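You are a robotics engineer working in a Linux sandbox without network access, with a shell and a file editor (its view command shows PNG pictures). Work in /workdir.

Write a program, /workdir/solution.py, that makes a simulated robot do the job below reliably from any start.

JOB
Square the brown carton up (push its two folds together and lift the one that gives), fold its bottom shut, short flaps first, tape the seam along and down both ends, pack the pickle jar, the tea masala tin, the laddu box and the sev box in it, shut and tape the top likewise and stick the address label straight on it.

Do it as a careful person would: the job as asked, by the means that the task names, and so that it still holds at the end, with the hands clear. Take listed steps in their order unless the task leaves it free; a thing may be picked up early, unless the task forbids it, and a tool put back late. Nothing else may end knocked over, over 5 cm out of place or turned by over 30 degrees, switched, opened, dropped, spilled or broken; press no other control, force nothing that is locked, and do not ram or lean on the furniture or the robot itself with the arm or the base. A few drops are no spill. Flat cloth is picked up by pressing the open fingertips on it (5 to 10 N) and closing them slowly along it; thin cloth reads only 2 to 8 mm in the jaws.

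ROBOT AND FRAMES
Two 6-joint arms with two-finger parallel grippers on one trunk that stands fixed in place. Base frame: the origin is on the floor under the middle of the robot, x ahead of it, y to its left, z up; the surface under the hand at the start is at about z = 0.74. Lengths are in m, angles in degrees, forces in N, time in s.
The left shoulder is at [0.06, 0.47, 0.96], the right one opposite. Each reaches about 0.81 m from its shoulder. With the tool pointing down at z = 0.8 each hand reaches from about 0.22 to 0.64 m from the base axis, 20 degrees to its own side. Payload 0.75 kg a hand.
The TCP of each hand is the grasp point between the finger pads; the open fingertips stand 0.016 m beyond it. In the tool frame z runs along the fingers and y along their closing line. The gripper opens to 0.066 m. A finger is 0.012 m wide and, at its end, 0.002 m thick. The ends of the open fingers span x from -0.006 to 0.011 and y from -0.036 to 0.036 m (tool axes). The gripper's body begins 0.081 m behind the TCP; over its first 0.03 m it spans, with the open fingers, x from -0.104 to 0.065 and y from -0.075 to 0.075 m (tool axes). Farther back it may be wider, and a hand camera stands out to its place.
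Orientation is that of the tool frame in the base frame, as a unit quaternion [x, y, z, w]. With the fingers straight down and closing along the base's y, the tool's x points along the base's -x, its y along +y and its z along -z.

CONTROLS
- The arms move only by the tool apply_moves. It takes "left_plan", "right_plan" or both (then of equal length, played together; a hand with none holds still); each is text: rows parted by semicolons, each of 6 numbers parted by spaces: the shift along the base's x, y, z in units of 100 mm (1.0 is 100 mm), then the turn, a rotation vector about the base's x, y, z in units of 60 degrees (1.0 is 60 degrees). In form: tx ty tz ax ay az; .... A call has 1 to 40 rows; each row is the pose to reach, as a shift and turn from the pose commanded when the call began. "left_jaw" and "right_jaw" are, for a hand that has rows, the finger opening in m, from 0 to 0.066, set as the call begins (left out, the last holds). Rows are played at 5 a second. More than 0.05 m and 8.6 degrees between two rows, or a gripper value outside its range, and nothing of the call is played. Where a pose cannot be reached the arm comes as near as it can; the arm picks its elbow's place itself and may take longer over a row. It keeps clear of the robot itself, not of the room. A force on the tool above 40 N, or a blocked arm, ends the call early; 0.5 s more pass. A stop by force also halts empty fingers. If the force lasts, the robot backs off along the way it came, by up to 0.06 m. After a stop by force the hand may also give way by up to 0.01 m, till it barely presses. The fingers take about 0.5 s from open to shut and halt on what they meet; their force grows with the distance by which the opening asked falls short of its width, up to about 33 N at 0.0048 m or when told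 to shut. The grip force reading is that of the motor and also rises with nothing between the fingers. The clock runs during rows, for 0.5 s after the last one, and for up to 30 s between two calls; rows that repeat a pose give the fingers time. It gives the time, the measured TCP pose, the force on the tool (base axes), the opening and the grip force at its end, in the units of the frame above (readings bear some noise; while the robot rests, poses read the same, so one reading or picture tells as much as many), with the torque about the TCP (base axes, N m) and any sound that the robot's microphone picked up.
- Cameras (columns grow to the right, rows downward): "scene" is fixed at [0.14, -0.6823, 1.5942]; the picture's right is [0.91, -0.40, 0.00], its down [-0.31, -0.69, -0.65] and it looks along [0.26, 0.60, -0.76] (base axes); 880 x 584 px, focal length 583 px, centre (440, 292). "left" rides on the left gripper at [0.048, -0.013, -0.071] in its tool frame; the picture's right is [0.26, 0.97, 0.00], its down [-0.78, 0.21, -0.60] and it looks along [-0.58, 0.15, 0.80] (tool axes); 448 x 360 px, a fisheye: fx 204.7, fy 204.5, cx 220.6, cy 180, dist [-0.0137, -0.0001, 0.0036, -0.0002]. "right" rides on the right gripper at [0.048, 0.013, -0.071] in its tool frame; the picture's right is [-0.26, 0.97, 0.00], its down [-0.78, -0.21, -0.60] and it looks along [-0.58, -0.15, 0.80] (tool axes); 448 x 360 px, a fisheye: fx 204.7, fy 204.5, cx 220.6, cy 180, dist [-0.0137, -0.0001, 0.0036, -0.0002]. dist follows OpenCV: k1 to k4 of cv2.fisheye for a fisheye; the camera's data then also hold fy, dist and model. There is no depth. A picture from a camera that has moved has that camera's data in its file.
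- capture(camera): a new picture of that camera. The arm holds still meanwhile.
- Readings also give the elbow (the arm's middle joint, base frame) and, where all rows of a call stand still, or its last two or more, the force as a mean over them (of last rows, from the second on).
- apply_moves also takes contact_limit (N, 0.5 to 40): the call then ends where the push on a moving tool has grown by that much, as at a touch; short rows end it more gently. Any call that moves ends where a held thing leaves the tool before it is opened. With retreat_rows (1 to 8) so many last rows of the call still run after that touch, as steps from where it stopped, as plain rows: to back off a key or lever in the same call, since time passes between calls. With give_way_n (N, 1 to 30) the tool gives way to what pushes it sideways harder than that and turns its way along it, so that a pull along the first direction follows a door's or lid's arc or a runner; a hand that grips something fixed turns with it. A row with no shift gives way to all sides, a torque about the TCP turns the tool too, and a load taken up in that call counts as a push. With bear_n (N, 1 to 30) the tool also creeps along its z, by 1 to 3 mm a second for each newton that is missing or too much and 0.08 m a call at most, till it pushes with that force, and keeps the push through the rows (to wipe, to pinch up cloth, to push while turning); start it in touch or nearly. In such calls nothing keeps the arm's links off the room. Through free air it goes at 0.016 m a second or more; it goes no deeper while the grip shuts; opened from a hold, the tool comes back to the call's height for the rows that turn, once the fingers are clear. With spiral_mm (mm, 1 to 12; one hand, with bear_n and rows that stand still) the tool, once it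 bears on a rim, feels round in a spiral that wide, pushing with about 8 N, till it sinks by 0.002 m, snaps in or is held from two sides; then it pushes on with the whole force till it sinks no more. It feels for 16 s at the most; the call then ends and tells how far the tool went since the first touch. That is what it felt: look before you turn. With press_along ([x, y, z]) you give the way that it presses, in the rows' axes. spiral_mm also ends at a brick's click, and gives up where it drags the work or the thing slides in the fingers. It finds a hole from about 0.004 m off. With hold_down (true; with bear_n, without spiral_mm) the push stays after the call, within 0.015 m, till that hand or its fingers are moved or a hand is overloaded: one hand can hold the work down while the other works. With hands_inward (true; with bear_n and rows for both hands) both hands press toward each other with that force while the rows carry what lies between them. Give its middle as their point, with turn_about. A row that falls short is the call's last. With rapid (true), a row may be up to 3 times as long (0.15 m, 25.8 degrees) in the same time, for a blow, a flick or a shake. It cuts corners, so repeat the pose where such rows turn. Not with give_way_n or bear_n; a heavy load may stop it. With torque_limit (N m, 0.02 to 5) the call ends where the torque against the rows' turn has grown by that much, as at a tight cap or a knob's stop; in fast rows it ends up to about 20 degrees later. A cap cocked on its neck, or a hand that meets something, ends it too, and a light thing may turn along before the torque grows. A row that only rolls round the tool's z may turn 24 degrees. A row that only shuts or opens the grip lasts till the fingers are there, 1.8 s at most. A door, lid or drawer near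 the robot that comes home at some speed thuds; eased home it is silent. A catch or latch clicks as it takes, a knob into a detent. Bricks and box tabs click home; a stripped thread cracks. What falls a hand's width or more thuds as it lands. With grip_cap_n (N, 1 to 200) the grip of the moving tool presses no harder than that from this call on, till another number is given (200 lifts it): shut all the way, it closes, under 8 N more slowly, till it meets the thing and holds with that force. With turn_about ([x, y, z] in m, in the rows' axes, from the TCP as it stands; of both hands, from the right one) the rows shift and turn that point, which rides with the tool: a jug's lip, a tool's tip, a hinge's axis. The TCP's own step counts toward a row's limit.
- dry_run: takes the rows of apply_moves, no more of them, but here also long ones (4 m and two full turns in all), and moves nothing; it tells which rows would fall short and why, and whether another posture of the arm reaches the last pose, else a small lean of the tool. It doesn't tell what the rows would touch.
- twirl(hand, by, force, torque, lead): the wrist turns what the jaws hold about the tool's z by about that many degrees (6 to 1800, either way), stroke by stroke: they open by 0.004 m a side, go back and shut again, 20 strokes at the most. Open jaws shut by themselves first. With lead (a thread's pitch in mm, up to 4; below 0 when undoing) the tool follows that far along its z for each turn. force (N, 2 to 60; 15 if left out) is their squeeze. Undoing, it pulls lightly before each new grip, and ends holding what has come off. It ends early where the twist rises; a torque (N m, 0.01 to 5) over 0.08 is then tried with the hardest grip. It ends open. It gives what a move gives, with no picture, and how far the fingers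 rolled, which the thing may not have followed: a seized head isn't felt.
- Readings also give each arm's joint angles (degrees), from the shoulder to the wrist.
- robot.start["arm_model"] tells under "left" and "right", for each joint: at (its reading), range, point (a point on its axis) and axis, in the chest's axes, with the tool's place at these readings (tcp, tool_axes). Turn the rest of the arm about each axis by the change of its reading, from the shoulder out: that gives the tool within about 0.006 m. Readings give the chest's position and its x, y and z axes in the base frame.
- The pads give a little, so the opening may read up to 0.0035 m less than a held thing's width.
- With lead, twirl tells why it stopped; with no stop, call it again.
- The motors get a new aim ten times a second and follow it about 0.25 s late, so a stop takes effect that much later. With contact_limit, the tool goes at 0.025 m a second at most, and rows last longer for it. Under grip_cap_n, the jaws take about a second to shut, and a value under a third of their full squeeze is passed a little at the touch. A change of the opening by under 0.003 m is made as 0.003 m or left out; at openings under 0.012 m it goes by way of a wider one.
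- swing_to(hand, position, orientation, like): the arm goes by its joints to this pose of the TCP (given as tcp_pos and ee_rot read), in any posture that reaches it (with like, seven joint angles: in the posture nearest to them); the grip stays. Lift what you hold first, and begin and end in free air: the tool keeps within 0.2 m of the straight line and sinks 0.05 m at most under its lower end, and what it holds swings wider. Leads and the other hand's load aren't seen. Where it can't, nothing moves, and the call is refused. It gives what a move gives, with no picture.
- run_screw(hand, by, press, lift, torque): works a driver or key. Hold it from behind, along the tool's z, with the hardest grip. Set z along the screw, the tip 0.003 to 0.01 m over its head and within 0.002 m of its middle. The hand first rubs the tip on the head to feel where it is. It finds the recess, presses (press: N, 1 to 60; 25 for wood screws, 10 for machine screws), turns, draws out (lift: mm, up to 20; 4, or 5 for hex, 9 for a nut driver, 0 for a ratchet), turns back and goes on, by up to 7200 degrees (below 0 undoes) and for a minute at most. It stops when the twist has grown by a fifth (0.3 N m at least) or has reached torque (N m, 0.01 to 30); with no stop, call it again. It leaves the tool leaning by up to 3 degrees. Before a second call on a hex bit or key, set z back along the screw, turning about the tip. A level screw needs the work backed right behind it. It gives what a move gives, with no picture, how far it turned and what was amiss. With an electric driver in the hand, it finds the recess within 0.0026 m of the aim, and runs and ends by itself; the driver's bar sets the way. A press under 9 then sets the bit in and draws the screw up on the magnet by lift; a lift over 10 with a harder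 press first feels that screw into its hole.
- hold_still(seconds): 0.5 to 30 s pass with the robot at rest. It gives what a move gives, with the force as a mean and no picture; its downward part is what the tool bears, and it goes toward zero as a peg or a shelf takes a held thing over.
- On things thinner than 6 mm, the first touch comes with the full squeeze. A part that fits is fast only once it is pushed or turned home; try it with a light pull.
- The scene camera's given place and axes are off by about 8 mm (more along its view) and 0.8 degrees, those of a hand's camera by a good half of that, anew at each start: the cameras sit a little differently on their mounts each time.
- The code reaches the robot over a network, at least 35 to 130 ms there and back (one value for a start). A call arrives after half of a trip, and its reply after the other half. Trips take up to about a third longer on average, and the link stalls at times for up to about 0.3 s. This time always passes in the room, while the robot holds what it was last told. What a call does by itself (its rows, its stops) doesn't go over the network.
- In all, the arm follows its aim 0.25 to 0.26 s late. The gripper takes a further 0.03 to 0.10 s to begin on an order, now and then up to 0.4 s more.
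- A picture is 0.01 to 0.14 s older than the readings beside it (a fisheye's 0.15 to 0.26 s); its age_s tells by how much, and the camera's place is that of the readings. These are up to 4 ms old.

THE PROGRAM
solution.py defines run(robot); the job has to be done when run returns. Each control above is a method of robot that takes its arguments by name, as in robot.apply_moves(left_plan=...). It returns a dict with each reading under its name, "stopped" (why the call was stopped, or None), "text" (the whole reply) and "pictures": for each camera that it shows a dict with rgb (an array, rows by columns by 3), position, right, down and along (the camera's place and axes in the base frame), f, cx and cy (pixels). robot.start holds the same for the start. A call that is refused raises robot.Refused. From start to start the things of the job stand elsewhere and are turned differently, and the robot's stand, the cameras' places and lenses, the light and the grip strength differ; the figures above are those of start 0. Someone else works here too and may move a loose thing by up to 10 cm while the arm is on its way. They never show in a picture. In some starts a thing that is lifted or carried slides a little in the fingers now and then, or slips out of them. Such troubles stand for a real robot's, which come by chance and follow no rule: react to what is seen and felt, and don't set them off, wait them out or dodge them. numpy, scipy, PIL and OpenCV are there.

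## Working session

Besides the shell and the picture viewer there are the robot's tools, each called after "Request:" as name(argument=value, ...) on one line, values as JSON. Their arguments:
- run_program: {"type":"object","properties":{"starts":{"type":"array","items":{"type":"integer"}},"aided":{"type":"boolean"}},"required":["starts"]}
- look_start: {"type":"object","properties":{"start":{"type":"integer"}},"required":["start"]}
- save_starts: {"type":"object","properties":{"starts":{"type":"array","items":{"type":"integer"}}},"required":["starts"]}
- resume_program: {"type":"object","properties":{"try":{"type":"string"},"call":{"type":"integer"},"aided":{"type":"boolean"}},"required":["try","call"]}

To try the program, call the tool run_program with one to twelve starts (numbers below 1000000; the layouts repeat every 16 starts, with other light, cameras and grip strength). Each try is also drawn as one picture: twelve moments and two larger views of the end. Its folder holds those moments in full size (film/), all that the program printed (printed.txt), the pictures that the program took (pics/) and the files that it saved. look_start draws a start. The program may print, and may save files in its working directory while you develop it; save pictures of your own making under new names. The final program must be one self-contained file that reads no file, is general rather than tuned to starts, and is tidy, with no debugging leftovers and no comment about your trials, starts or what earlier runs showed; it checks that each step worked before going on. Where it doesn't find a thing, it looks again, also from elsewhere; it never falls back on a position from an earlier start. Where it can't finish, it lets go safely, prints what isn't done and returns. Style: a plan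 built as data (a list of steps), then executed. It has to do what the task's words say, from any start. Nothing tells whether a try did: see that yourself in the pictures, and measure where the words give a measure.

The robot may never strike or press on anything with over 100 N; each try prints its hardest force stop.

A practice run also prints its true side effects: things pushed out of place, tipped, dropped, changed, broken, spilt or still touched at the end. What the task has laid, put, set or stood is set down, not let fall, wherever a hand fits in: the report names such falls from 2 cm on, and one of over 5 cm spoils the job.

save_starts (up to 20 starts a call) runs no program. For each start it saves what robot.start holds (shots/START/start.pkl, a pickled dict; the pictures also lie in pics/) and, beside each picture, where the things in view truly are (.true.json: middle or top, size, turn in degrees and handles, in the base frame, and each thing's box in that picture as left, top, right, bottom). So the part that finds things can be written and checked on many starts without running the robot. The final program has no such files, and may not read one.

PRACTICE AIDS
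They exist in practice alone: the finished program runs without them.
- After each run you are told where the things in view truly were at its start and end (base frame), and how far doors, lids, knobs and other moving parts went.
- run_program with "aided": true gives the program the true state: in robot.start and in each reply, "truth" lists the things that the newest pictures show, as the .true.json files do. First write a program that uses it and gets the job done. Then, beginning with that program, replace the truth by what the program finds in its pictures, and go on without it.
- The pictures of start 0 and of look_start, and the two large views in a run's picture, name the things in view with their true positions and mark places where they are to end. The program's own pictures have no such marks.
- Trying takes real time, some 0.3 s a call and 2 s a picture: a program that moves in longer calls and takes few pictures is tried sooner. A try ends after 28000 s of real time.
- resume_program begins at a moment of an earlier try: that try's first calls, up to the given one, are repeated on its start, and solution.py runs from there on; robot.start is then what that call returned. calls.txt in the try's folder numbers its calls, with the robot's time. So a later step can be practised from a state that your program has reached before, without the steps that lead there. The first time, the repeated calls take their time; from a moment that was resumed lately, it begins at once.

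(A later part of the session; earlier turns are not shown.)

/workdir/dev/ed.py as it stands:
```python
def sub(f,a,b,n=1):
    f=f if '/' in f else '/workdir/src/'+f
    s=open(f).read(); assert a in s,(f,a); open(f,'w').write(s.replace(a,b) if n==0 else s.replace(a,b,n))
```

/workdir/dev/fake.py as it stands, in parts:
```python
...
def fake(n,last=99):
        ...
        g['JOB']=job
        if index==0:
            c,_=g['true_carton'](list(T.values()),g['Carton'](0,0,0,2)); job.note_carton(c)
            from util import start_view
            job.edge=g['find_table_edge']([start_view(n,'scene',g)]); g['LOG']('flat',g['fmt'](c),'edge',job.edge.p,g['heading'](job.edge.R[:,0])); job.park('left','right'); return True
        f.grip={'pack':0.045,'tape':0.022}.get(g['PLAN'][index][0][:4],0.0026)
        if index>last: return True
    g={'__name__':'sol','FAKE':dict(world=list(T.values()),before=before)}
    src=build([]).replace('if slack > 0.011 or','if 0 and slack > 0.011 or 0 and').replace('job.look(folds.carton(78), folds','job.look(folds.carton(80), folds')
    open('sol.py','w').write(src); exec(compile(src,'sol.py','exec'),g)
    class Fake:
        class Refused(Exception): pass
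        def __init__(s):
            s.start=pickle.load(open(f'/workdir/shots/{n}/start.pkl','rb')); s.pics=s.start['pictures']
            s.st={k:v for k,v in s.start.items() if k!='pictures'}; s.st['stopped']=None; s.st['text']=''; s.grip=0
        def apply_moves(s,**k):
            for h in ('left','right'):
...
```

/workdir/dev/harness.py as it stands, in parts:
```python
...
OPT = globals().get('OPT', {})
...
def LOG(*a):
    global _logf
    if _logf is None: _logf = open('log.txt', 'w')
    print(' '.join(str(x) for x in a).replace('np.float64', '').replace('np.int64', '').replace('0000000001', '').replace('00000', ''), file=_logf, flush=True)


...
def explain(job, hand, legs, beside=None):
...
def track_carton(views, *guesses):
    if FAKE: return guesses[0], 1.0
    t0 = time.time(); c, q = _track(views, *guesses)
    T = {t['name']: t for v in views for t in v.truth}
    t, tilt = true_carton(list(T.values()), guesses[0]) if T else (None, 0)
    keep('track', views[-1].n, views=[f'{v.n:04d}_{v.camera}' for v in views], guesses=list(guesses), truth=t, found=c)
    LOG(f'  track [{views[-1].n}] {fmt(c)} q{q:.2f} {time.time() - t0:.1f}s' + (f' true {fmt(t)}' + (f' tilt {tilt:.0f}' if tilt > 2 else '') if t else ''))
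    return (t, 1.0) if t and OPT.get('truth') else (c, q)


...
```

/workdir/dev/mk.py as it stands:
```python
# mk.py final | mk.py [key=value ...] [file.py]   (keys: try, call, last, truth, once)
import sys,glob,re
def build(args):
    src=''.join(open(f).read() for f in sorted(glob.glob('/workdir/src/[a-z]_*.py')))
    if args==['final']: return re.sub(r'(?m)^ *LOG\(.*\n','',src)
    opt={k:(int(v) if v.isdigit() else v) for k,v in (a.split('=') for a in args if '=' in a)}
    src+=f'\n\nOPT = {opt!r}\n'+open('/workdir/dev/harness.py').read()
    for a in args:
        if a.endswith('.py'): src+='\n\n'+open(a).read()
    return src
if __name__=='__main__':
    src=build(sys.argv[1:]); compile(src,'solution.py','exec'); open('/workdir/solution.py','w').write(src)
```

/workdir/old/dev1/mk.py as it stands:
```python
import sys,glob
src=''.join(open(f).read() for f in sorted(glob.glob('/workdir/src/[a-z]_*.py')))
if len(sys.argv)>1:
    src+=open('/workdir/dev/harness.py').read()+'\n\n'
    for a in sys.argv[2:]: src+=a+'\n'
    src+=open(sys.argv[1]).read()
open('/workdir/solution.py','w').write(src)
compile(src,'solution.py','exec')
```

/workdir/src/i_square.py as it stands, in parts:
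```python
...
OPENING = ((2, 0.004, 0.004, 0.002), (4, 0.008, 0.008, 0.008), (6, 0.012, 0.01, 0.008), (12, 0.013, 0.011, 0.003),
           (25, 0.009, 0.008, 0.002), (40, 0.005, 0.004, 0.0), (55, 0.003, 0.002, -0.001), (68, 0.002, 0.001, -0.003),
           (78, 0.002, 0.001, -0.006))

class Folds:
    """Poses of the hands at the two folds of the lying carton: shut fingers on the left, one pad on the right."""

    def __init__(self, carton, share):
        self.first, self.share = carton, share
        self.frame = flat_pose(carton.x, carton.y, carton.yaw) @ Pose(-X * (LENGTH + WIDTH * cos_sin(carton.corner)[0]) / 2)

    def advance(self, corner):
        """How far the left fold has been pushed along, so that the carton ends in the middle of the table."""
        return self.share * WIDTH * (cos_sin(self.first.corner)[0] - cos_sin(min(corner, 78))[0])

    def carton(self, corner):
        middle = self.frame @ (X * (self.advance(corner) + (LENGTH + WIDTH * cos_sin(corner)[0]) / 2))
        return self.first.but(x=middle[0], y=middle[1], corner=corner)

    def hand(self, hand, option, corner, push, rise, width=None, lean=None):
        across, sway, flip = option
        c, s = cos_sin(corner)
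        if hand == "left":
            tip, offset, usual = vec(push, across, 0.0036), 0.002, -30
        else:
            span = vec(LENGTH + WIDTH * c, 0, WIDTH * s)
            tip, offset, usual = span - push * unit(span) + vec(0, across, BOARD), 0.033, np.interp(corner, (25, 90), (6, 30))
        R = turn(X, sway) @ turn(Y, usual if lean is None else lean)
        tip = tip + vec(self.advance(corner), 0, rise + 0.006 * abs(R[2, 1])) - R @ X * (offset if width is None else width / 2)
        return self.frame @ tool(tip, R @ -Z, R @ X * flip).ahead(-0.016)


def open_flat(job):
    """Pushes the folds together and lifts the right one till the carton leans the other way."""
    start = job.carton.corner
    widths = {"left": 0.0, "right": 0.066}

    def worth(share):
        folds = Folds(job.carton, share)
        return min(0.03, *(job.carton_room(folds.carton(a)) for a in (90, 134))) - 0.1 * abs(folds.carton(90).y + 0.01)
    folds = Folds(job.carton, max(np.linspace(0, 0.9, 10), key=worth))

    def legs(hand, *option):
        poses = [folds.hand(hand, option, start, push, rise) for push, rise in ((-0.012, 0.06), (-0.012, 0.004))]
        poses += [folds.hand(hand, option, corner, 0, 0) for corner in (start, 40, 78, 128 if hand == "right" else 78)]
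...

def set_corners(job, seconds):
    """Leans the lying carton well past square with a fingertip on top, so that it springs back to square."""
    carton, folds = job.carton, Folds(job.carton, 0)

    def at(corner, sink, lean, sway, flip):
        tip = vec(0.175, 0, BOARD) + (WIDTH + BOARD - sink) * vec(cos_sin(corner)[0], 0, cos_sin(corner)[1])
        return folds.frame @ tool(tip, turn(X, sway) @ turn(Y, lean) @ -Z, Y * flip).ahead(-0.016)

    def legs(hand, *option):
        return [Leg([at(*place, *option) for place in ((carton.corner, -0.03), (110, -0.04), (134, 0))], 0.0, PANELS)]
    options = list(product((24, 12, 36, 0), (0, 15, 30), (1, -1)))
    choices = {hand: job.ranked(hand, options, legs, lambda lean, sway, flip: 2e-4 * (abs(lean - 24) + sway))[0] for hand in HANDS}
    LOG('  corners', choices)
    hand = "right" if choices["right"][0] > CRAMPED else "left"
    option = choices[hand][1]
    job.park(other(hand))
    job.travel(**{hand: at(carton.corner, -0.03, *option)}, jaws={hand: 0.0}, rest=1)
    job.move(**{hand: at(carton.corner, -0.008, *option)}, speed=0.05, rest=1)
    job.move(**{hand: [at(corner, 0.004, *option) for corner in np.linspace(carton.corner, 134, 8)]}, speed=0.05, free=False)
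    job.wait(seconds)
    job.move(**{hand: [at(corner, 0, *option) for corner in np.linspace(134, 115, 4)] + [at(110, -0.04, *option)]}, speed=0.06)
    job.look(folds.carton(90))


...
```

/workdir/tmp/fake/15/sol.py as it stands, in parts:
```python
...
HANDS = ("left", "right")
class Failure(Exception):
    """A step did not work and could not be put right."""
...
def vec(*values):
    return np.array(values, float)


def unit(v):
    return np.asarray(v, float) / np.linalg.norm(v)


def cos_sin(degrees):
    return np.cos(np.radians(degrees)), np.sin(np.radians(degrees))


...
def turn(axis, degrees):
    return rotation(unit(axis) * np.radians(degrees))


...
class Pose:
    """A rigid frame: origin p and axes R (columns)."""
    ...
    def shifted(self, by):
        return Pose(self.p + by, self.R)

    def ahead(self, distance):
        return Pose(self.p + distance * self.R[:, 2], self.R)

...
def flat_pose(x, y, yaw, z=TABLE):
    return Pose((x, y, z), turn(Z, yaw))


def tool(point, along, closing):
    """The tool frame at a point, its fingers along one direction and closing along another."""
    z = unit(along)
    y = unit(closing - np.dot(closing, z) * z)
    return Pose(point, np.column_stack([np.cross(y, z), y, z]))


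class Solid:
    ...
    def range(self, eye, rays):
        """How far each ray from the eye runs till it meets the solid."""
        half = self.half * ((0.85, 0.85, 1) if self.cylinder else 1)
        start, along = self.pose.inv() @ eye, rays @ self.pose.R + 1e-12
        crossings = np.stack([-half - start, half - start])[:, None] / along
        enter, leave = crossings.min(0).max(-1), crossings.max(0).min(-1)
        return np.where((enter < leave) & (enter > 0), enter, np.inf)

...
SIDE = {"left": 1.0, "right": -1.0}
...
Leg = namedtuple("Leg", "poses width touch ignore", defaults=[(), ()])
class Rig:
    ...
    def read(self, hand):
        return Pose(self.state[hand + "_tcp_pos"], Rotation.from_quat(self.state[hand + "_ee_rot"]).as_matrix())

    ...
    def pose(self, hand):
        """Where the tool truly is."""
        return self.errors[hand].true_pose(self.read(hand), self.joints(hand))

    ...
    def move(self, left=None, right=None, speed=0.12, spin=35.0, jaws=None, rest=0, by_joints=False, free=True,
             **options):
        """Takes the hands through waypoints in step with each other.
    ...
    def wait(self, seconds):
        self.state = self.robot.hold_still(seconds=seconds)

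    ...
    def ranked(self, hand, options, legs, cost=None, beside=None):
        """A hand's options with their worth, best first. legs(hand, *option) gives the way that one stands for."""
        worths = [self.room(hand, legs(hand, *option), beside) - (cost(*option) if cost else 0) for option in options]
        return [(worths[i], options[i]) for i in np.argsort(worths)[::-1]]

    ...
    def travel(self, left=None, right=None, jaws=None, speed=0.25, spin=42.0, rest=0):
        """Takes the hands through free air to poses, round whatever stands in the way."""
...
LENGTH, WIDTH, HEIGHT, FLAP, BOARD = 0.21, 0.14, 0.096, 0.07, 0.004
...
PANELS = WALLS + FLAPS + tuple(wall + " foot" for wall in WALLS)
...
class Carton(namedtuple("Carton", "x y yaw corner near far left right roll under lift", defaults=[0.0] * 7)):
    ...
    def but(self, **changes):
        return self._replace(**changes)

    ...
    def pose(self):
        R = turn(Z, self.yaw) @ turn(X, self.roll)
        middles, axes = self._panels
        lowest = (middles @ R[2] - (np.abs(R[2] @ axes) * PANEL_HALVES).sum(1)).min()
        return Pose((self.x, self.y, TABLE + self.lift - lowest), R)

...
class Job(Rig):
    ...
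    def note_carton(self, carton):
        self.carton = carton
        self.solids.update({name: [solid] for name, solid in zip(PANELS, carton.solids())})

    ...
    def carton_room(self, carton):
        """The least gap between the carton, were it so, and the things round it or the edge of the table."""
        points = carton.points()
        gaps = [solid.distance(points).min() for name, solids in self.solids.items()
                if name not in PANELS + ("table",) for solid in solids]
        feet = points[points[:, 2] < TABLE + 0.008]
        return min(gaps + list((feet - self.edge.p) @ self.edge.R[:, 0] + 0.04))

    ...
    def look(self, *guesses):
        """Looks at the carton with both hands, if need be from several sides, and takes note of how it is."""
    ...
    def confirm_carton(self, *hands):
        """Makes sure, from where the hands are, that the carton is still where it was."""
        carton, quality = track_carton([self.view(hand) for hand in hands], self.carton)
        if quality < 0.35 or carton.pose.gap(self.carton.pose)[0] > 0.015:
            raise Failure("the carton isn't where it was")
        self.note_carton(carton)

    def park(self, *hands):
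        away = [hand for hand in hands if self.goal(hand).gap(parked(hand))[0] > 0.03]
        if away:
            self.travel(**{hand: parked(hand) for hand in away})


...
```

```bash
cd /workdir; cut -c1-200 runs/026_start*/log.txt | head -24; echo; cut -c1-200 runs/028_start*/log.txt | head -3; echo; cut -c1-200 runs/025_start*/log.txt | head -24; cat tmp/allfake.txt
```

```text
   mv 40 ('l', [0, 0, -5, 1, 0, 0], [-2, 2, 1]) ('r', [-3, -1, 1, 0, 0, 0], [0, 1, 1])
   mv 41 ('l', [0, 2, 0, 0, 0, 1], [0, 0, 2]) ('r', [0, -1, 2, 0, 0, -1], [1, 1, 2])
   mv 42 ('l', [1, -1, 1, 0, 0, 0], [-3, 1, 2]) ('r', [0, 2, 1, 0, 0, 0], [-3, -3, 2])
   mv 43 ('l', [1, 0, 0, 0, 0, 0], [-4, 3, 3]) ('r', [-1, 1, 0, 0, 0, 0], [-3, -2, 1])
   tips [-177.1    1.     3.7] [176.1  -1.    8.5]
  BOX touch [44] p [ 0.3976 -0.0131  0.7464] x -90.2 0.1 z up 90.0 th 2.0 {'lt': 0.0, 'lb': 0.0, 'bb': 0.0, 'bt': 0.0, 'ft': 0.1, 'fb': 0.1}
== state saved at call 44  t 73.5
   mv 45 ('l', [3, 7, 0, 0, 0, 0], [-7, 13, 9]) ('r', [3, -12, -6, -2, 1, 0], [-1, -10, -2])
   tips [-172.3    2.9    3.2] [174.8   2.6  21.2]
  BOX  [46] p [ 0.4002 -0.0174  0.752 ] x -90.1 0.6 z up 90.0 th 5.9 {'lt': 0.0, 'bb': 0.0, 'lb': 0.0, 'bt': 0.0, 'ft': 0.1, 'fb': 0.1}
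   mv 47 ('l', [3, 8, 0, 0, 0, 0], [-6, 15, 10]) ('r', [5, -14, -7, -2, 1, 0], [0, -13, -3])
   tips [-172.1    3.4    3.2] [173.8   4.8  28.8]
  BOX  [48] p [ 0.4016 -0.0169  0.7559] x -89.7 -0.1 z up 90.0 th 10.1 {'lt': 0.0, 'bb': 0.0, 'lb': 0.0, 'bt': 0.0, 'ft': 0.1, 'fb': 0.1}
   mv 49 ('l', [4, 9, -3, 1, 0, 0], [-3, 10, 4]) ('r', [7, -14, -3, -2, 0, 0], [1, -11, 0])
   tips [-172.9    3.9    1. ] [164.1   6.9  60.9]
  BOX  [50] p [ 0.403  -0.0117  0.7724] x -89.5 0.1 z up 90.0 th 24.0 {'lt': 0.0, 'lb': 0.0, 'bb': 0.0, 'bt': 0.0, 'ft': 0.1, 'fb': 0.1}
   mv 51 ('l', [3, 5, -2, 0, 0, 1], [4, 1, -2]) ('r', [8, -3, 2, 0, -1, 0], [-1, -8, 6])
   tips [-176.3    2.7    1.2] [ 71.3   7.7 139.8]
  BOX  [52] p [0.4032 0.0351 0.8125] x -88.6 -0.5 z up 89.9 th 75.4 {'lt': 0.0, 'lb': 0.0, 'bb': 0.0, 'bt': 0.0, 'ft': 0.1, 'fb': 0.1}
   mv 53 ('r', [1, 0, -1, 0, 0, 0], [4, 4, -1])
  BOX rest [54] p [ 0.398  -0.01    0.7748] x -90.0 0.1 z up 90.0 th 26.3 {'lt': 0.0, 'lb': 0.0, 'bb': 0.0, 'bt': 0.0, 'ft': 0.1, 'fb': 0.7}
== state saved at call 54  t 86.1
   mv 55 ('l', [1, 4, -1, 0, 0, 0], [2, 0, -1]) ('r', [-2, 0, 2, 0, 0, -1], [1, 0, 2])
   mv 56 ('l', [-1, -2, -1, 0, 0, 0], [0, 0, 1]) ('r', [3, 1, -2, 0, 0, 0], [-3, -2, 0])

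   mv 45 ('l', [2, 7, -2, 0, 0, 1], [2, 5, 1]) ('r', [6, -9, -2, -1, 0, 0], [-1, -8, -2])
   tips [-174.4    2.3    1.8] [162.3   5.3  61.8]
  BOX  [46] p [ 0.4025 -0.0102  0.7724] x -89.6 -0.1 z up 90.0 th 24.3 {'lt': 0.0, 'lb': 0.0, 'bb': 0.0, 'bt': 0.0, 'ft': 0.1, 'fb': 0.1}

   mv 40 ('l', [1, 0, -4, 1, 0, 0], [-2, 2, 1]) ('r', [-2, -1, 1, 1, 0, 0], [0, 1, 1])
   mv 41 ('l', [-2, 2, 0, 0, 0, 0], [0, 0, 2]) ('r', [-1, -2, 0, 0, 0, 0], [1, 1, 2])
   mv 42 ('l', [2, -1, 2, 0, 0, 0], [-4, 4, 6]) ('r', [0, 1, 1, 0, 0, 0], [0, 0, 2])
   mv 43 ('r', [2, 2, 0, 0, 0, 0], [-3, -2, 0])
   mv 44 ('r', [1, -12, -3, -2, 1, -1], [-5, -14, 5])
   tips [-179.     3.3    0.9] [169.3   0.8   7.5]
   mv 45 ('l', [3, -2, 2, 0, 0, 0], [-5, 5, 6]) ('r', [-1, -2, 0, 0, 0, 0], [2, 3, -1])
   mv 46 ('r', [0, 1, 0, 0, 0, 0], [-2, -2, 2])
   mv 47 ('r', [-1, 0, -1, 0, 0, 0], [-3, -4, 1])
   tips [-178.4    3.6    1. ] [157.5  -0.9  10.2]
  BOX touch [48] p [ 0.3977 -0.0073  0.7472] x -90.6 -1.4 z up 90.0 th 2.0 {'bb': 0.0, 'bt': 0.0, 'lt': 0.0, 'lb': 0.0, 'ft': 0.1, 'fb': 0.1}
   tips [-168.     3.6    1. ] [168.   -0.9  10.2]
== state saved at call 48  t 80.2
   mv 49 ('l', [4, 1, 1, 0, 0, 0], [-3, 6, 12]) ('r', [-1, 0, 0, 0, 0, 0], [-2, -1, -3])
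   tips [-167.9    3.8    1. ] [162.1  -0.7  28.1]
  BOX  [50] p [ 0.3977 -0.0073  0.747 ] x -90.6 -1.1 z up 90.0 th 2.0 {'bb': 0.0, 'bt': 0.0, 'lt': 0.0, 'lb': 0.0, 'ft': 0.1, 'fb': 0.1}
   mv 51 ('l', [4, 3, 1, 0, 0, 0], [-5, 10, 12]) ('r', [0, 1, 0, 0, 0, 0], [0, 0, -2])
   tips [-167.8    3.8    1. ] [158.1  -0.1  37.6]
  BOX  [52] p [ 0.3977 -0.0073  0.747 ] x -90.6 -1.1 z up 90.0 th 2.0 {'bt': 0.0, 'bb': 0.0, 'lt': 0.0, 'lb': 0.0, 'ft': 0.1, 'fb': 0.1}
   mv 53 ('l', [4, 1, 1, 0, 0, 0], [-2, 6, 5]) ('r', [0, 1, 0, 0, 0, 0], [0, 0, -3])
   tips [-166.3    3.7    1.2] [147.8   0.2  65.5]
  BOX  [54] p [ 0.3978 -0.0087  0.747 ] x -90.7 -1.1 z up 90.0 th 2.0 {'lt': 0.0, 'lb': 0.0, 'bt': 0.0, 'bb': 0.0, 'ft': 0.1, 'fb': 0.1}
   mv 55 ('l', [1, -2, 1, -1, 0, 0], [4, -4, 1]) ('r', [1, 1, -4, -1, 0, 0], [-4, -6, 0])
   tips [-169.5    0.8    1.3] [ 66.8   0.6 136.2]
```

```bash
cd /workdir/dev; python3 - <<'E'
from ed import sub
s=open('/workdir/src/i_square.py').read()
a=s.index('class Folds'); b=s.index('def set_corners')
s=s[:a]+'''class Folds:
    """Poses of the hands at the two folds of the lying carton: shut fingers on the left, one pad on the right."""

    def __init__(self, carton, shift=0.0):
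        self.first = carton
        self.frame = flat_pose(carton.x, carton.y, carton.yaw) @ Pose(X * (shift - self.middle(carton.corner)))

    @staticmethod
    def middle(corner):
        return (LENGTH + WIDTH * cos_sin(corner)[0]) / 2

    def carton(self, corner):
        x, y, _ = self.frame @ (X * self.middle(corner))
        return self.first.but(x=x, y=y, corner=corner)

    def hand(self, hand, option, corner, push, rise, width=None, lean=None):
        across, sway, flip = option
        c, s = cos_sin(corner)
        if hand == "left":
            tip, offset, usual = vec(push, across, 0.0036), 0.002, -30
        else:
            span = vec(LENGTH + WIDTH * c, 0, WIDTH * s)
            tip, offset, usual = span - push * unit(span) + vec(0, across, BOARD), 0.033, np.interp(corner, (25, 90), (6, 30))
        R = turn(X, sway) @ turn(Y, usual if lean is None else lean)
        tip = tip + (rise + 0.006 * abs(R[2, 1])) * Z - R @ X * (offset if width is None else width / 2)
        return self.frame @ tool(tip, R @ -Z, R @ X * flip).ahead(-0.016)


def plan_opening(job):
    """How far the carton is to be slid once it is open, and how the hands are to stand at its folds."""
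    start = job.carton.corner

    def worth(shift):
        folds = Folds(job.carton, shift)
        return min(0.03, *(job.carton_room(folds.carton(a)) for a in (78, 134))) - 0.1 * abs(folds.carton(90).y) - 0.02 * shift
    shift = max(np.linspace(0, 0.1, 11), key=worth)
    folds, slid = Folds(job.carton), Folds(job.carton, shift)

    def legs(hand, *option):
        poses = [folds.hand(hand, option, start, -0.012, rise) for rise in (0.06, 0.004)]
        poses += [folds.hand(hand, option, corner, 0, 0) for corner in (start, 40, 78)]
        poses += [slid.hand(hand, option, corner, 0, 0) for corner in ((78, 105, 130) if hand == "right" else (78,))]
        return [Leg(poses, 0.066 * (hand == "right"), PANELS + ("table",))]
    choices = [{hand: job.ranked(hand, list(product([across], range(-30, 31, 15), (-1, 1))), legs,
                                 lambda across, sway, flip: 2e-4 * abs(sway) + 0.1 * abs(across))[0] for hand in HANDS}
               for across in np.linspace(-0.03, 0.03, 5)]
    best = max(choices, key=lambda choice: sum(min(worth, 0.008) + 0.1 * worth for worth, _ in choice.values()))
    LOG('  open', round(shift, 3), [(round(b[0], 4), b[1], explain(job, h, legs(h, *b[1]))) for h, b in best.items()])
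    return shift, {hand: best[hand][1] for hand in HANDS}


def open_flat(job):
    """Pushes the folds together and lifts the right one till the carton leans the other way."""
    shift, options = plan_opening(job)
    start, folds = job.carton.corner, Folds(job.carton)
    level, bias = dict.fromkeys(HANDS, 0.0), dict.fromkeys(HANDS, 0.0)

    def at(hand, corner, push, rise, **form):
        return folds.hand(hand, options[hand], corner, push, rise + bias[hand], **form)

    def both(*place):
        return {hand: at(hand, *place) for hand in HANDS}

    def miss(hand, corner):
        """How far a hand is above its fold, by its readings."""
        return job.pose(hand).p[2] - at(hand, corner, 0, level[hand] - bias[hand]).p[2]

    def follow(rows, **manner):
        job.move(left=[at("left", corner, push, 0) for corner, _, push, _ in rows],
                 right=[at("right", corner, push, rise) for corner, push, _, rise in rows], rest=1, free=False, **manner)

    job.travel(**both(start, -0.012, 0.06), jaws=dict.fromkeys(HANDS, 0.0), rest=2)
    job.confirm_carton(*HANDS)
    if start < 6:
        on_table = {"left": at("left", start, -0.012, -0.0016),
                    "right": at("right", start, -0.012, -BOARD - WIDTH * cos_sin(start)[1], width=0.0, lean=0)}
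        for rise in (0.008, -0.006):
            job.move(**{hand: pose.shifted(rise * Z) for hand, pose in on_table.items()}, speed=0.05, rest=2, free=rise > 0)
        level = {hand: job.pose(hand).p[2] - pose.p[2] for hand, pose in on_table.items()}
        LOG('  level', level)
        level["right"] += (0.0, 0.0012, -0.0012)[job.attempt % 3]
        bias.update(level)
        job.move(**both(start, -0.012, 0.02))
    job.move(jaws={"left": 0.0, "right": 0.066}, rest=3)
    for _ in range(4):
        job.move(**both(start, -0.016, 0.008), speed=0.06, rest=1)
        job.move(**both(start, -0.009, 0.002), speed=0.03, rest=1)
        job.move(**both(start, -0.002, 0.0), speed=0.03, rest=1, free=False)
        misses = {hand: miss(hand, start) for hand in HANDS}
        LOG('  misses', misses)
        if max(map(abs, misses.values())) < 0.001:
            break
        bias.update({hand: bias[hand] - 0.8 * misses[hand] for hand in HANDS})

    rows = [row for row in OPENING if row[0] >= start - 1]
    follow([row for row in rows if row[0] <= 25] or rows[:1], speed=0.03)
    corner = max(25, rows[0][0])
    slack = sum((at(hand, corner, 0, 0).p - job.pose(hand).p) @ folds.frame.R[:, 0] * -SIDE[hand] for hand in HANDS)
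    LOG('  opened', slack, miss("right", corner))
    if not -0.005 < slack < 0.011 or miss("right", corner) < -0.025:
        raise Failure("the fold did not lift")
    follow([row for row in rows if row[0] > 25], speed=0.04, contact_limit=22)
    if shift:
        job.move(left=at("left", 78, 0.001, 0.014), speed=0.04, free=False)
        folds = Folds(job.carton, shift)
        job.move(left=at("left", 78, 0.001, 0.014), right=at("right", 78, 0.002, -0.005), speed=0.05, rest=1, free=False)
    job.note_carton(folds.carton(78))
    job.move(left=at("left", 78, -0.014, 0.03), speed=0.1)
    job.park("left")
    job.move(right=[at("right", corner, 0, -0.006) for corner in np.linspace(82, 128, 8)], speed=0.04, free=False)
    job.wait(6)
    job.move(right=[at("right", corner, 0, rise) for corner, rise in ((120, 0), (110, 0), (100, 0), (92, 0.003), (88, 0.04))],
             speed=0.05, rest=1)
    job.look(folds.carton(88), folds.carton(25))


'''+s[b:]
s=s.replace("Folds(job.carton, 0)","Folds(job.carton)")
open('/workdir/src/i_square.py','w').write(s)
sub('./fake.py',"'if slack > 0.011 or','if 0 and slack > 0.011 or 0 and'","'if not -0.005 < slack < 0.011 or','if 0 and'")
sub('./fake.py',"'job.look(folds.carton(78), folds'","'job.look(folds.carton(88), folds'")
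sub('./harness.py',"return (t, 1.0) if t and OPT.get('truth') else (c, q)","""if t and OPT.get('truth') and (q < 0.55 or (np.abs(np.array(c[:9]) - t[:9]) > (0.012, 0.012, 3, 4, 15, 15, 15, 15, 1)).any()):
        LOG('    -> truth used'); return t, 1.0
    return c, q""")
E
cat ../tmp/allfake.txt; python3 mk.py try=060_start1 call=40 once=1 truth=1
```

```text
--- 0
== END [322] sim 656 real 49
--- 1
== END [333] sim 678 real 55
--- 2
== END [324] sim 679 real 56
--- 3
  choose pack left -0.0158 (0, -20, 180) <-10 L1@1 ball36 near flap>
!! [190] attempt 0 Failure('the left hand has no room') [('pack', 1759), ('choose', 482)]
STOPPED at 14 pack the laddu box
--- 4
== END [333] sim 681 real 58
--- 5
== END [333] sim 673 real 58
--- 6
== END [323] sim 659 real 50
--- 7
== END [333] sim 676 real 56
--- 8
== END [332] sim 674 real 53
--- 9
== END [336] sim 675 real 52
--- 10
== END [337] sim 682 real 55
--- 11
== END [326] sim 661 real 52
--- 12
== END [327] sim 678 real 52
--- 13
== END [337] sim 680 real 55
--- 14
   path right [ 61.  48.  11. -23.  90.  10.] -0.0005
!! [109] attempt 0 Failure("the right arm can't follow its path") [('tape_seam', 1728), ('lead', 1697), ('move', 416), ('_paced', 586)]
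STOPPED at 7 tape the bottom
--- 15
== END [337] sim 678 real 51
```

Request:
resume_program(try="060_start1", call=40, aided=true)

```text
start 1: the program ran to its end; ended at 119 s after 32 calls; force stops 0; side effects: none; picture: runs/061_start1/film.png
truly, at the start (base frame, m): brown carton middle [0.427, 0.05, 0.742], turned -91.0 degrees; pickle jar middle [0.53, 0.464, 0.78], turned -54.0 degrees; brown carton inside top [0.384, 0.051, 0.813], turned -91.0 degrees; tea masala tin middle [0.576, 0.379, 0.779], turned -68.0 degrees; laddu box middle [0.44, 0.415, 0.764], turned -59.0 degrees; sev box middle [0.486, 0.33, 0.766], turned -59.0 degrees; address label middle [0.382, -0.46, 0.815], turned -82.0 degrees; brown carton back bottom flap middle [0.34, -0.088, 0.751], turned to 0.0 degrees (shut 90.0, open 0.0); brown carton front bottom flap middle [0.343, 0.052, 0.742], turned to 0.0 degrees (shut 90.0, open 0.0); brown carton back wall middle [0.424, -0.09, 0.751], turned to 178.0 degrees (shut 90.0, open 0.0); brown carton left bottom flap middle [0.347, 0.087, 0.748], turned to 0.0 degrees (shut 90.0, open 0.0); brown carton left wall middle [0.427, 0.085, 0.748], turned to 2.0 degrees (shut 90.0, open 0.0); brown carton back top flap middle [0.508, -0.091, 0.751], turned to 0.0 degrees (shut 90.0, open 0.0); brown carton front top flap middle [0.51, 0.049, 0.742], turned to 0.0 degrees (shut 90.0, open 0.0); brown carton left top flap middle [0.507, 0.084, 0.748], turned to 0.0 degrees (shut 90.0, open 0.0); yellow tray middle [0.505, 0.395, 0.746], turned -62.0 degrees
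truly, at the end (base frame, m): brown carton middle [0.434, 0.047, 0.742], turned -91.0 degrees; pickle jar middle [0.53, 0.464, 0.78], turned -54.0 degrees; brown carton inside top [0.391, 0.048, 0.813], turned -91.0 degrees; tea masala tin middle [0.576, 0.379, 0.779], turned -68.0 degrees; laddu box middle [0.44, 0.415, 0.764], turned -59.0 degrees; sev box middle [0.486, 0.33, 0.766], turned -59.0 degrees; address label middle [0.382, -0.46, 0.815], turned -82.0 degrees; brown carton back bottom flap middle [0.347, -0.069, 0.82], turned to 0.0 degrees (shut 90.0, open 0.0); brown carton back wall middle [0.431, -0.072, 0.82], turned to 147.7 degrees (shut 90.0, open 0.0); brown carton left bottom flap middle [0.355, 0.096, 0.783], turned to 0.0 degrees (shut 90.0, open 0.0); brown carton left wall middle [0.435, 0.094, 0.783], turned to 32.3 degrees (shut 90.0, open 0.0); brown carton right bottom flap middle [0.349, -0.116, 0.779], turned to -0.0 degrees (shut 90.0, open 0.0); brown carton right wall middle [0.429, -0.119, 0.78], turned to 32.3 degrees (shut 90.0, open 0.0); brown carton back top flap middle [0.514, -0.074, 0.82], turned to 0.0 degrees (shut 90.0, open 0.0); brown carton left top flap middle [0.515, 0.092, 0.783], turned to 0.0 degrees (shut 90.0, open 0.0); brown carton front bottom flap middle [0.35, 0.049, 0.742], turned to 0.1 degrees (shut 90.0, open 0.0)
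truly, parts that move: brown carton back bottom flap turns from 90 (shut) to 0 (open) degrees: 0 at the start, 0 to 0 on the way, 0 at the end; brown carton front bottom flap turns from 90 (shut) to 0 (open) degrees: 0 at the start, 0 to 0.1 on the way, 0.1 at the end; brown carton back wall turns from 90 (shut) to 0 (open) degrees: 178 at the start, 99.1 to 178 on the way, 147.7 at the end; brown carton left bottom flap turns from 90 (shut) to 0 (open) degrees: 0 at the start, 0 to 0 on the way, 0 at the end; brown carton left wall turns from 90 (shut) to 0 (open) degrees: 2 at the start, 2 to 80.9 on the way, 32.3 at the end; brown carton back top flap turns from 90 (shut) to 0 (open) degrees: 0 at the start, 0 to 0 on the way, 0 at the end; brown carton front top flap turns from 90 (shut) to 0 (open) degrees: 0 at the start, 0 to 0.2 on the way, 0.2 at the end; brown carton left top flap turns from 90 (shut) to 0 (open) degrees: 0 at the start, 0 to 0 on the way, 0 at the end
```

```bash
cd /workdir; grep -v "vantage" runs/061_start1/log.txt | cut -c1-200 | tail -n +14
```

```text
   mv 51 ('l', [-1, 1, -1, 0, 0, 0], [4, -2, -2]) ('r', [-3, -1, -1, 0, 0, 0], [3, 3, -2])
   mv 52 ('l', [1, -2, 1, 0, 0, 0], [-3, 3, 2]) ('r', [1, 0, 0, 0, 0, 0], [-3, -2, 2])
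   mv 53 ('l', [2, 2, 2, 0, 0, 0], [-5, 5, 8]) ('r', [-1, 1, 0, 0, 0, 0], [-3, -2, 1])
  misses {'left': (-0.0013865194965269056), 'right': (9.626100735904419e-05)}
   mv 54 ('l', [-1, 2, -1, 0, 1, 0], [3, -3, -3]) ('r', [-1, 0, 0, 0, 0, 0], [4, 2, -2])
   mv 55 ('l', [1, -2, 1, 0, -1, 0], [-3, 2, 1]) ('r', [1, 0, 0, 0, 0, 0], [-3, -3, 1])
   mv 56 ('l', [0, 2, 1, 0, 0, 0], [-4, 4, 5]) ('r', [-1, -1, 0, 0, 0, 0], [-2, -2, 1])
  misses {'left': (-0.0013281965702234277), 'right': (0.0005263397235469869)}
   mv 57 ('l', [-1, 3, -2, 0, 0, 0], [3, -2, -3]) ('r', [0, -1, 0, 0, 0, 0], [3, 3, -2])
   mv 58 ('l', [1, -2, 2, 0, 0, 1], [-2, 2, 3]) ('r', [-1, 1, 1, 0, 0, 0], [-3, -3, 2])
   mv 59 ('l', [0, 1, 0, 0, 0, 0], [-2, 3, 1]) ('r', [0, -1, -1, 0, 0, 0], [-3, -3, 0])
  misses {'left': (-0.0011753510522868327), 'right': (-0.0009235796840927346)}
   mv 60 ('l', [5, 8, -1, 0, 0, 1], [4, 5, 7]) ('r', [8, -14, -4, -2, 0, 0], [-1, -10, -2])
  opened -0.004250825003477798 -0.003410848352540574
   mv 61 ('l', [1, 5, -1, 0, 0, 0], [2, 2, -4]) ('r', [5, 1, 7, 0, -1, 0], [-3, -7, 9])
   mv 62 ('l', [0, 5, -4, 0, 1, 0], [4, 0, -5])
   mv 63 ('l', [1, 5, -4, 1, 0, 0], [-3, 6, 0]) ('r', [4, -1, 5, 0, 0, -1], [3, 0, 4])
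   mv 64 ('l', [0, 2, -1, 0, 0, 0], [3, -2, -2])
   mv 65 ('l', [3, -3, 5, -1, 0, -1], [4, 0, 0])
   mv 66 ('r', [1, -1, -4, -1, 1, 0], [-3, -4, 0])
   mv 68 ('r', [3, 1, 0, 0, 0, -1], [0, 1, -2])
   mv 69 ('l', [-1, -2, -5, 0, 0, 0], [-2, 2, 0]) ('r', [0, 1, -1, 0, 0, 1], [3, 2, 0])
  track [71] (431 -7 -90.6 th32.8 n9 f1 l0 r10 R90) q0.67 0.4s true (432 -12 -91.6 th32.3 n0 f0 l0 r-0 R90)
!! [71] attempt 0 Failure("the carton isn't square") [('square_up', 1384)]
STOPPED at 2 square the carton up
```

```bash
cd /workdir/dev; python3 - <<'E'
from ed import sub
sub('i_square.py','''    job.note_carton(folds.carton(78))
    job.move(left=at("left", 78, -0.014, 0.03), speed=0.1)
    job.park("left")
    job.move(right=[at("right", corner, 0, -0.006) for corner in np.linspace(82, 128, 8)], speed=0.04, free=False)''','''    job.move(right=at("right", 81, 0.002, -0.012), speed=0.03, rest=1, free=False)
    job.note_carton(folds.carton(80))
    job.move(left=at("left", 78, -0.014, 0.03), speed=0.1)
    job.park("left")
    job.move(right=[at("right", corner, 0, np.interp(corner, (88, 105), (-0.012, -0.006))) for corner in np.linspace(84, 128, 8)],
             speed=0.04, free=False)''')
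sub('i_square.py','if not -0.005 < slack','if not -0.007 < slack')
sub('./fake.py','if not -0.005 < slack','if not -0.007 < slack')
sub('i_square.py','''        if max(map(abs, misses.values())) < 0.001:
            break
        bias.update({hand: bias[hand] - 0.8 * misses[hand] for hand in HANDS})''','''        if abs(misses["right"]) < 0.001 and abs(misses["left"]) < 0.0015:
            break
        bias.update({hand: bias[hand] - 0.8 * misses[hand] for hand in HANDS})''')
E
grep "open\|level\|misses" ../runs/061_start1/log.txt; python3 mk.py try=060_start1 call=40 once=1 truth=1
```

```text
  open 0.06 [((0.0173), ((-0.015), 0, -1), ''), ((0.0177), ((-0.015), 0, -1), '')]
  level {'left': (-0.0008937389339014334), 'right': (0.0007020194531620616)}
  misses {'left': (0.00445052456276307), 'right': (-0.00021598386565313543)}
  misses {'left': (-0.0013865194965269056), 'right': (9.626100735904419e-05)}
  misses {'left': (-0.0013281965702234277), 'right': (0.0005263397235469869)}
  misses {'left': (-0.0011753510522868327), 'right': (-0.0009235796840927346)}
  opened -0.004250825003477798 -0.003410848352540574
```

Request:
resume_program(try="060_start1", call=40, aided=true)

```text
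start 1: the program ran to its end; ended at 361 s after 122 calls; force stops 0; side effects: none; picture: runs/062_start1/film.png
truly, at the start (base frame, m): brown carton middle [0.427, 0.05, 0.742], turned -91.0 degrees; pickle jar middle [0.53, 0.464, 0.78], turned -54.0 degrees; brown carton inside top [0.384, 0.051, 0.813], turned -91.0 degrees; tea masala tin middle [0.576, 0.379, 0.779], turned -68.0 degrees; laddu box middle [0.44, 0.415, 0.764], turned -59.0 degrees; sev box middle [0.486, 0.33, 0.766], turned -59.0 degrees; address label middle [0.382, -0.46, 0.815], turned -82.0 degrees; brown carton back bottom flap middle [0.34, -0.088, 0.751], turned to 0.0 degrees (shut 90.0, open 0.0); brown carton front bottom flap middle [0.343, 0.052, 0.742], turned to 0.0 degrees (shut 90.0, open 0.0); brown carton back wall middle [0.424, -0.09, 0.751], turned to 178.0 degrees (shut 90.0, open 0.0); brown carton left bottom flap middle [0.347, 0.087, 0.748], turned to 0.0 degrees (shut 90.0, open 0.0); brown carton left wall middle [0.427, 0.085, 0.748], turned to 2.0 degrees (shut 90.0, open 0.0); brown carton back top flap middle [0.508, -0.091, 0.751], turned to 0.0 degrees (shut 90.0, open 0.0); brown carton front top flap middle [0.51, 0.049, 0.742], turned to 0.0 degrees (shut 90.0, open 0.0); brown carton left top flap middle [0.507, 0.084, 0.748], turned to 0.0 degrees (shut 90.0, open 0.0); yellow tray middle [0.505, 0.395, 0.746], turned -62.0 degrees
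truly, at the end (base frame, m): brown carton middle [0.43, 0.101, 0.859], turned -6.0 degrees; pickle jar middle [0.53, 0.464, 0.78], turned -54.0 degrees; brown carton inside top [0.437, 0.173, 0.901], turned -6.0 degrees; tea masala tin middle [0.576, 0.379, 0.779], turned -68.0 degrees; laddu box middle [0.44, 0.415, 0.764], turned -59.0 degrees; sev box middle [0.486, 0.33, 0.766], turned -59.0 degrees; address label middle [0.382, -0.46, 0.815], turned -82.0 degrees; brown carton left bottom flap middle [0.366, 0.18, 0.903], turned to 89.9 degrees (shut 90.0, open 0.0); brown carton left wall middle [0.331, 0.184, 0.859], turned to 90.2 degrees (shut 90.0, open 0.0); brown carton right bottom flap middle [0.508, 0.165, 0.903], turned to 89.9 degrees (shut 90.0, open 0.0); brown carton right wall middle [0.543, 0.162, 0.859], turned to 90.2 degrees (shut 90.0, open 0.0); brown carton front bottom flap middle [0.434, 0.137, 0.907], turned to 90.2 degrees (shut 90.0, open 0.0); brown carton back bottom flap middle [0.44, 0.209, 0.907], turned to 90.3 degrees (shut 90.0, open 0.0); brown carton left top flap middle [0.331, 0.184, 0.779], turned to -0.0 degrees (shut 90.0, open 0.0); brown carton back wall middle [0.444, 0.244, 0.859], turned to 89.8 degrees (shut 90.0, open 0.0); brown carton right top flap middle [0.543, 0.162, 0.779], turned to -0.0 degrees (shut 90.0, open 0.0)
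truly, parts that move: brown carton back bottom flap turns from 90 (shut) to 0 (open) degrees: 0 at the start, -0.1 to 90.3 on the way, 90.3 at the end; brown carton front bottom flap turns from 90 (shut) to 0 (open) degrees: 0 at the start, 0 to 90.3 on the way, 90.2 at the end; brown carton back wall turns from 90 (shut) to 0 (open) degrees: 178 at the start, 45 to 178 on the way, 89.8 at the end; brown carton left bottom flap turns from 90 (shut) to 0 (open) degrees: 0 at the start, -1.7 to 127 on the way, 89.9 at the end; brown carton left wall turns from 90 (shut) to 0 (open) degrees: 2 at the start, 2 to 135 on the way, 90.2 at the end; brown carton back top flap turns from 90 (shut) to 0 (open) degrees: 0 at the start, -1.6 to 1.8 on the way, 1.8 at the end; brown carton front top flap turns from 90 (shut) to 0 (open) degrees: 0 at the start, 0 to 4.4 on the way, 1.3 at the end; brown carton left top flap turns from 90 (shut) to 0 (open) degrees: 0 at the start, 0 to 0 on the way, -0 at the end
```

```bash
cd /workdir; grep -v "vantage" runs/062_start1/log.txt | cut -c1-170 | awk '/opened/{p=1} p' | grep -v "^   mv" ;  awk '/== 7/{p=1} p' runs/062_start1/log.txt | grep -v "vantage\|choose" | cut -c1-150; cd dev; python3 show.py -r 62 -a 60 -c 5 -s 0.8
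```

```text
  opened -0.0035534047937744884 -0.003639824759680166
  track [63] (427 -17 -90.5 th87.1 n0 f1 l-0 r-1 R90) q0.53 0.4s true (427 -22 -91.2 th85.9 n0 f0 l0 r-0 R90)
    -> truth used
  corners {'left': ((-0.14835053566654022), (0, 30, -1)), 'right': ((0.01649611631292551), (12, 0, -1))}
  track [72] (426 -11 -90.2 th91.8 n-1 f1 l-1 r-2 R90) q0.41 0.3s true (428 -16 -91.1 th91.8 n0 f0 l-0 r-0 R90)
    -> truth used
== 3 stand it bottom up [72] sim 130 real 75
  choose stand_up 0.0009 [((0.0078), (40, 1, 0), ''), ((0.0009), (-30, -1, -0.015), '<6 L0@0 ball36 trunk>')]
  choose carry 0.0092 [((0.0092), (40, 1, 0), ''), ((0.0106), (-40, -1, 0), '')]
  track [82] (427 -1 -88.4 th92.1 n-1 f2 l-0 r-2 R90) q0.47 0.3s true (431 -6 -89.0 th91.8 n0 f0 l-2 r2 R90)
    -> truth used
  choose carry 0.0013 [((0.0078), (40, 1, 0), ''), ((0.0013), (-30, -1, -0.015), '<6 L1 reach@9>')]
  track [92] (380 10 -89.2 th91.3 n-1 f1 l0 r-0 R0) q0.43 0.4s true (379 4 -89.8 th91.5 n0 f0 l1 r0 R0)
    -> truth used
== 4 bring the carton to the tape gun for its bottom [92] sim 176 real 126
  station [  0.375  -0.07  -32.   ] 0.0145
  choose carry 0.0173 [((0.0173), (10, 1, 0), ''), ((0.0189), (0, -1, 0), '')]
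  track [102] (376 -70 -31.5 th91.5 n-1 f-3 l-1 r0 R0) q0.48 0.3s true (374 -74 -32.2 th90.9 n0 f0 l0 r-0 R0)
    -> truth used
== 5 fold the bottom's short flaps [102] sim 197 real 149
  choose push_flaps 0.0091 [((0.0111), (0.0, (148.74940839411272), 25, 15, 90), ''), ((0.0091), (0.0, (-31.2505916058873), 15, 0, 45), '')]
  track [109] (380 -74 -32.4 th90.0 n-1 f-1 l68 r71 R0) q0.50 0.4s true (379 -79 -32.1 th88.3 n0 f0 l74 r73 R0)
    -> truth used
== 6 fold the bottom's long flaps [109] sim 219 real 173
  choose fold_long_flaps 0.0018 [((0.0183), (-45, 1, -0.08), ''), ((0.0018), (24, -10, -1, -0.02), '<2 L0@2 ball36 near flap>')]
  choose push_long_flap right 0.0195 (0.0, (-122.11114372789834), 15, 15, 135) 
  choose push_long_flap left 0.019 (0.0, (57.88885627210166), 35, 30, 315) 
  track [126] (380 -84 -27.9 th90.8 n52 f47 l78 r79 R0) q0.47 0.2s true (379 -86 -28.9 th91.1 n53 f48 l88 r88 R0)
    -> truth used
== 7 tape the bottom [126] sim 263 real 226
  find [128] tape gun [ 592. -330.] -3.2 q0.67 0.2s err [12. 16.] 3.8
  find [130] tape gun [ 592. -329.] -2.9 q0.43 0.2s err [12. 17.] 4.1
  held [136] tape gun [ 33.   4.  24.  -1. -12.  -0.] q0.19 true [-6.  3. 20. -0. -3.  0.]
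  choose tape_seam left 0.0182 (-0.03, (151.12896568142278), 50, 0, 180) 
  [140] heard rip, rip
  [141] heard rip
  choose tape_seam left 0.0105 (-0.04, (61.12896568142279), 45, -20, 225) 
  [145] heard snap, rip, rip
  [146] heard snap, rip
  [149] heard snap
  track [157] (786 -25 -15.8 th105.0 n62 f25 l94 r70 R0) q0.29 0.5s true (437 173 -5.9 th90.2 n90 f90 l90 r90 R0)
    -> truth used
== 8 tip the carton over [161] sim 360 real 356
  choose tip_over -0.2231 [((0.0161), (45, 35, -1), ''), ((-0.2231), (45, 35, 1), '<-122 L0 reach@0>')]
!! [161] attempt 0 Failure('the hands have no room') [('tip_over', 1475), ('choose_pair', 500)]
STOPPED at 8 tip the carton over
== 7 tape the bottom [126] sim 263 real 226
   mv 127 ('r', [-2, -3, -4, 0, 0, 0], [-4, -1, 0])
  find [128] tape gun [ 592. -330.] -3.2 q0.67 0.2s err [12. 16.] 3.8
   mv 129 ('r', [1, 3, 5, -1, 2, 0], [-3, -2, 0])
  find [130] tape gun [ 592. -329.] -2.9 q0.43 0.2s err [12. 17.] 4.1
   mv 131 ('r', [-1, -2, 0, 0, 0, 0], [1, 0, 2])
   mv 132 ('r', [2, 2, 0, 0, 0, 0], [-2, -3, 2])
   mv 133 ('r', [1, 0, 0, 0, 0, 0], [-3, 0, 5])
   mv 134 ('r', [-5, -2, -6, 0, 1, 0], [3, 2, -7])
   mv 135 ('r', [7, 5, -9, -3, 3, 0], [-8, -2, -6])
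  held [136] tape gun [ 33.   4.  24.  -1. -12.  -0.] q0.19 true [-6.  3. 20. -0. -3.  0.]
   mv 137 ('l', [-3, 1, -5, 0, 0, 0], [1, -1, 2])
   mv 138 ('l', [5, -2, 23, -2, -2, 0], [0, -2, 12])
   mv 139 ('r', [2, -2, -4, 0, 0, 0], [8, 3, -3])
  [140] heard rip, rip
   mv 140 ('r', [0, -2, 4, 0, 0, 0], [-6, -2, -7])
  [141] heard rip
   mv 141 ('r', [-1, 1, 13, 0, -1, 1], [4, 3, 1])
   mv 142 ('l', [3, 1, 3, 0, 0, 0], [0, 0, -2])
   mv 143 ('l', [-2, -3, -1, 0, 1, 1], [-6, 5, -1])
   mv 144 ('l', [0, 0, 16, -2, 1, 0], [4, -1, 18])
  [145] heard snap, rip, rip
   mv 145 ('r', [-5, 1, 12, -1, -1, 2], [0, -4, -3])
  [146] heard snap, rip
   mv 146 ('r', [-15, 2, 7, 1, 1, 2], [-7, 5, -2])
   mv 147 ('r', [-4, 1, 7, -1, -1, 1], [1, -5, -5])
   mv 148 ('l', [4, 4, 4, 0, -1, 0], [-1, 1, -2])
  [149] heard snap
   mv 149 ('l', [-2, -4, 7, -1, 0, -1], [4, -1, 2])
   mv 150 ('r', [-4, 2, 7, -1, -1, 1], [0, 0, -6])
   mv 151 ('r', [-4, -3, 11, 0, 3, 0], [-2, -2, -2])
   mv 152 ('r', [3, 0, 2, 0, 0, 0], [-2, -2, 1])
   mv 153 ('r', [4, 2, 3, 1, -1, 0], [-2, -1, 2])
   mv 154 ('r', [2, 1, 1, 0, 0, 0], [0, 1, -2])
   mv 155 ('l', [0, 0, -8, 1, 0, 0], [-3, 3, -2]) ('r', [5, 1, 0, -1, 2, 0], [-1, 0, -2])
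  track [157] (786 -25 -15.8 th105.0 n62 f25 l94 r70 R0) q0.29 0.5s true (437 173 -5.9 th90.2 n90 f90 l90 r90 R0)
    -> truth used
   mv 158 ('l', [-1, 2, 7, 0, 0, -1], [2, -4, 0])
   mv 160 ('r', [1, 1, -12, -2, 1, 0], [-7, -4, -1])
== 8 tip the carton over [161] sim 360 real 356
STOPPED at 8 tip the carton over
/workdir/runs/062_start1 22
```

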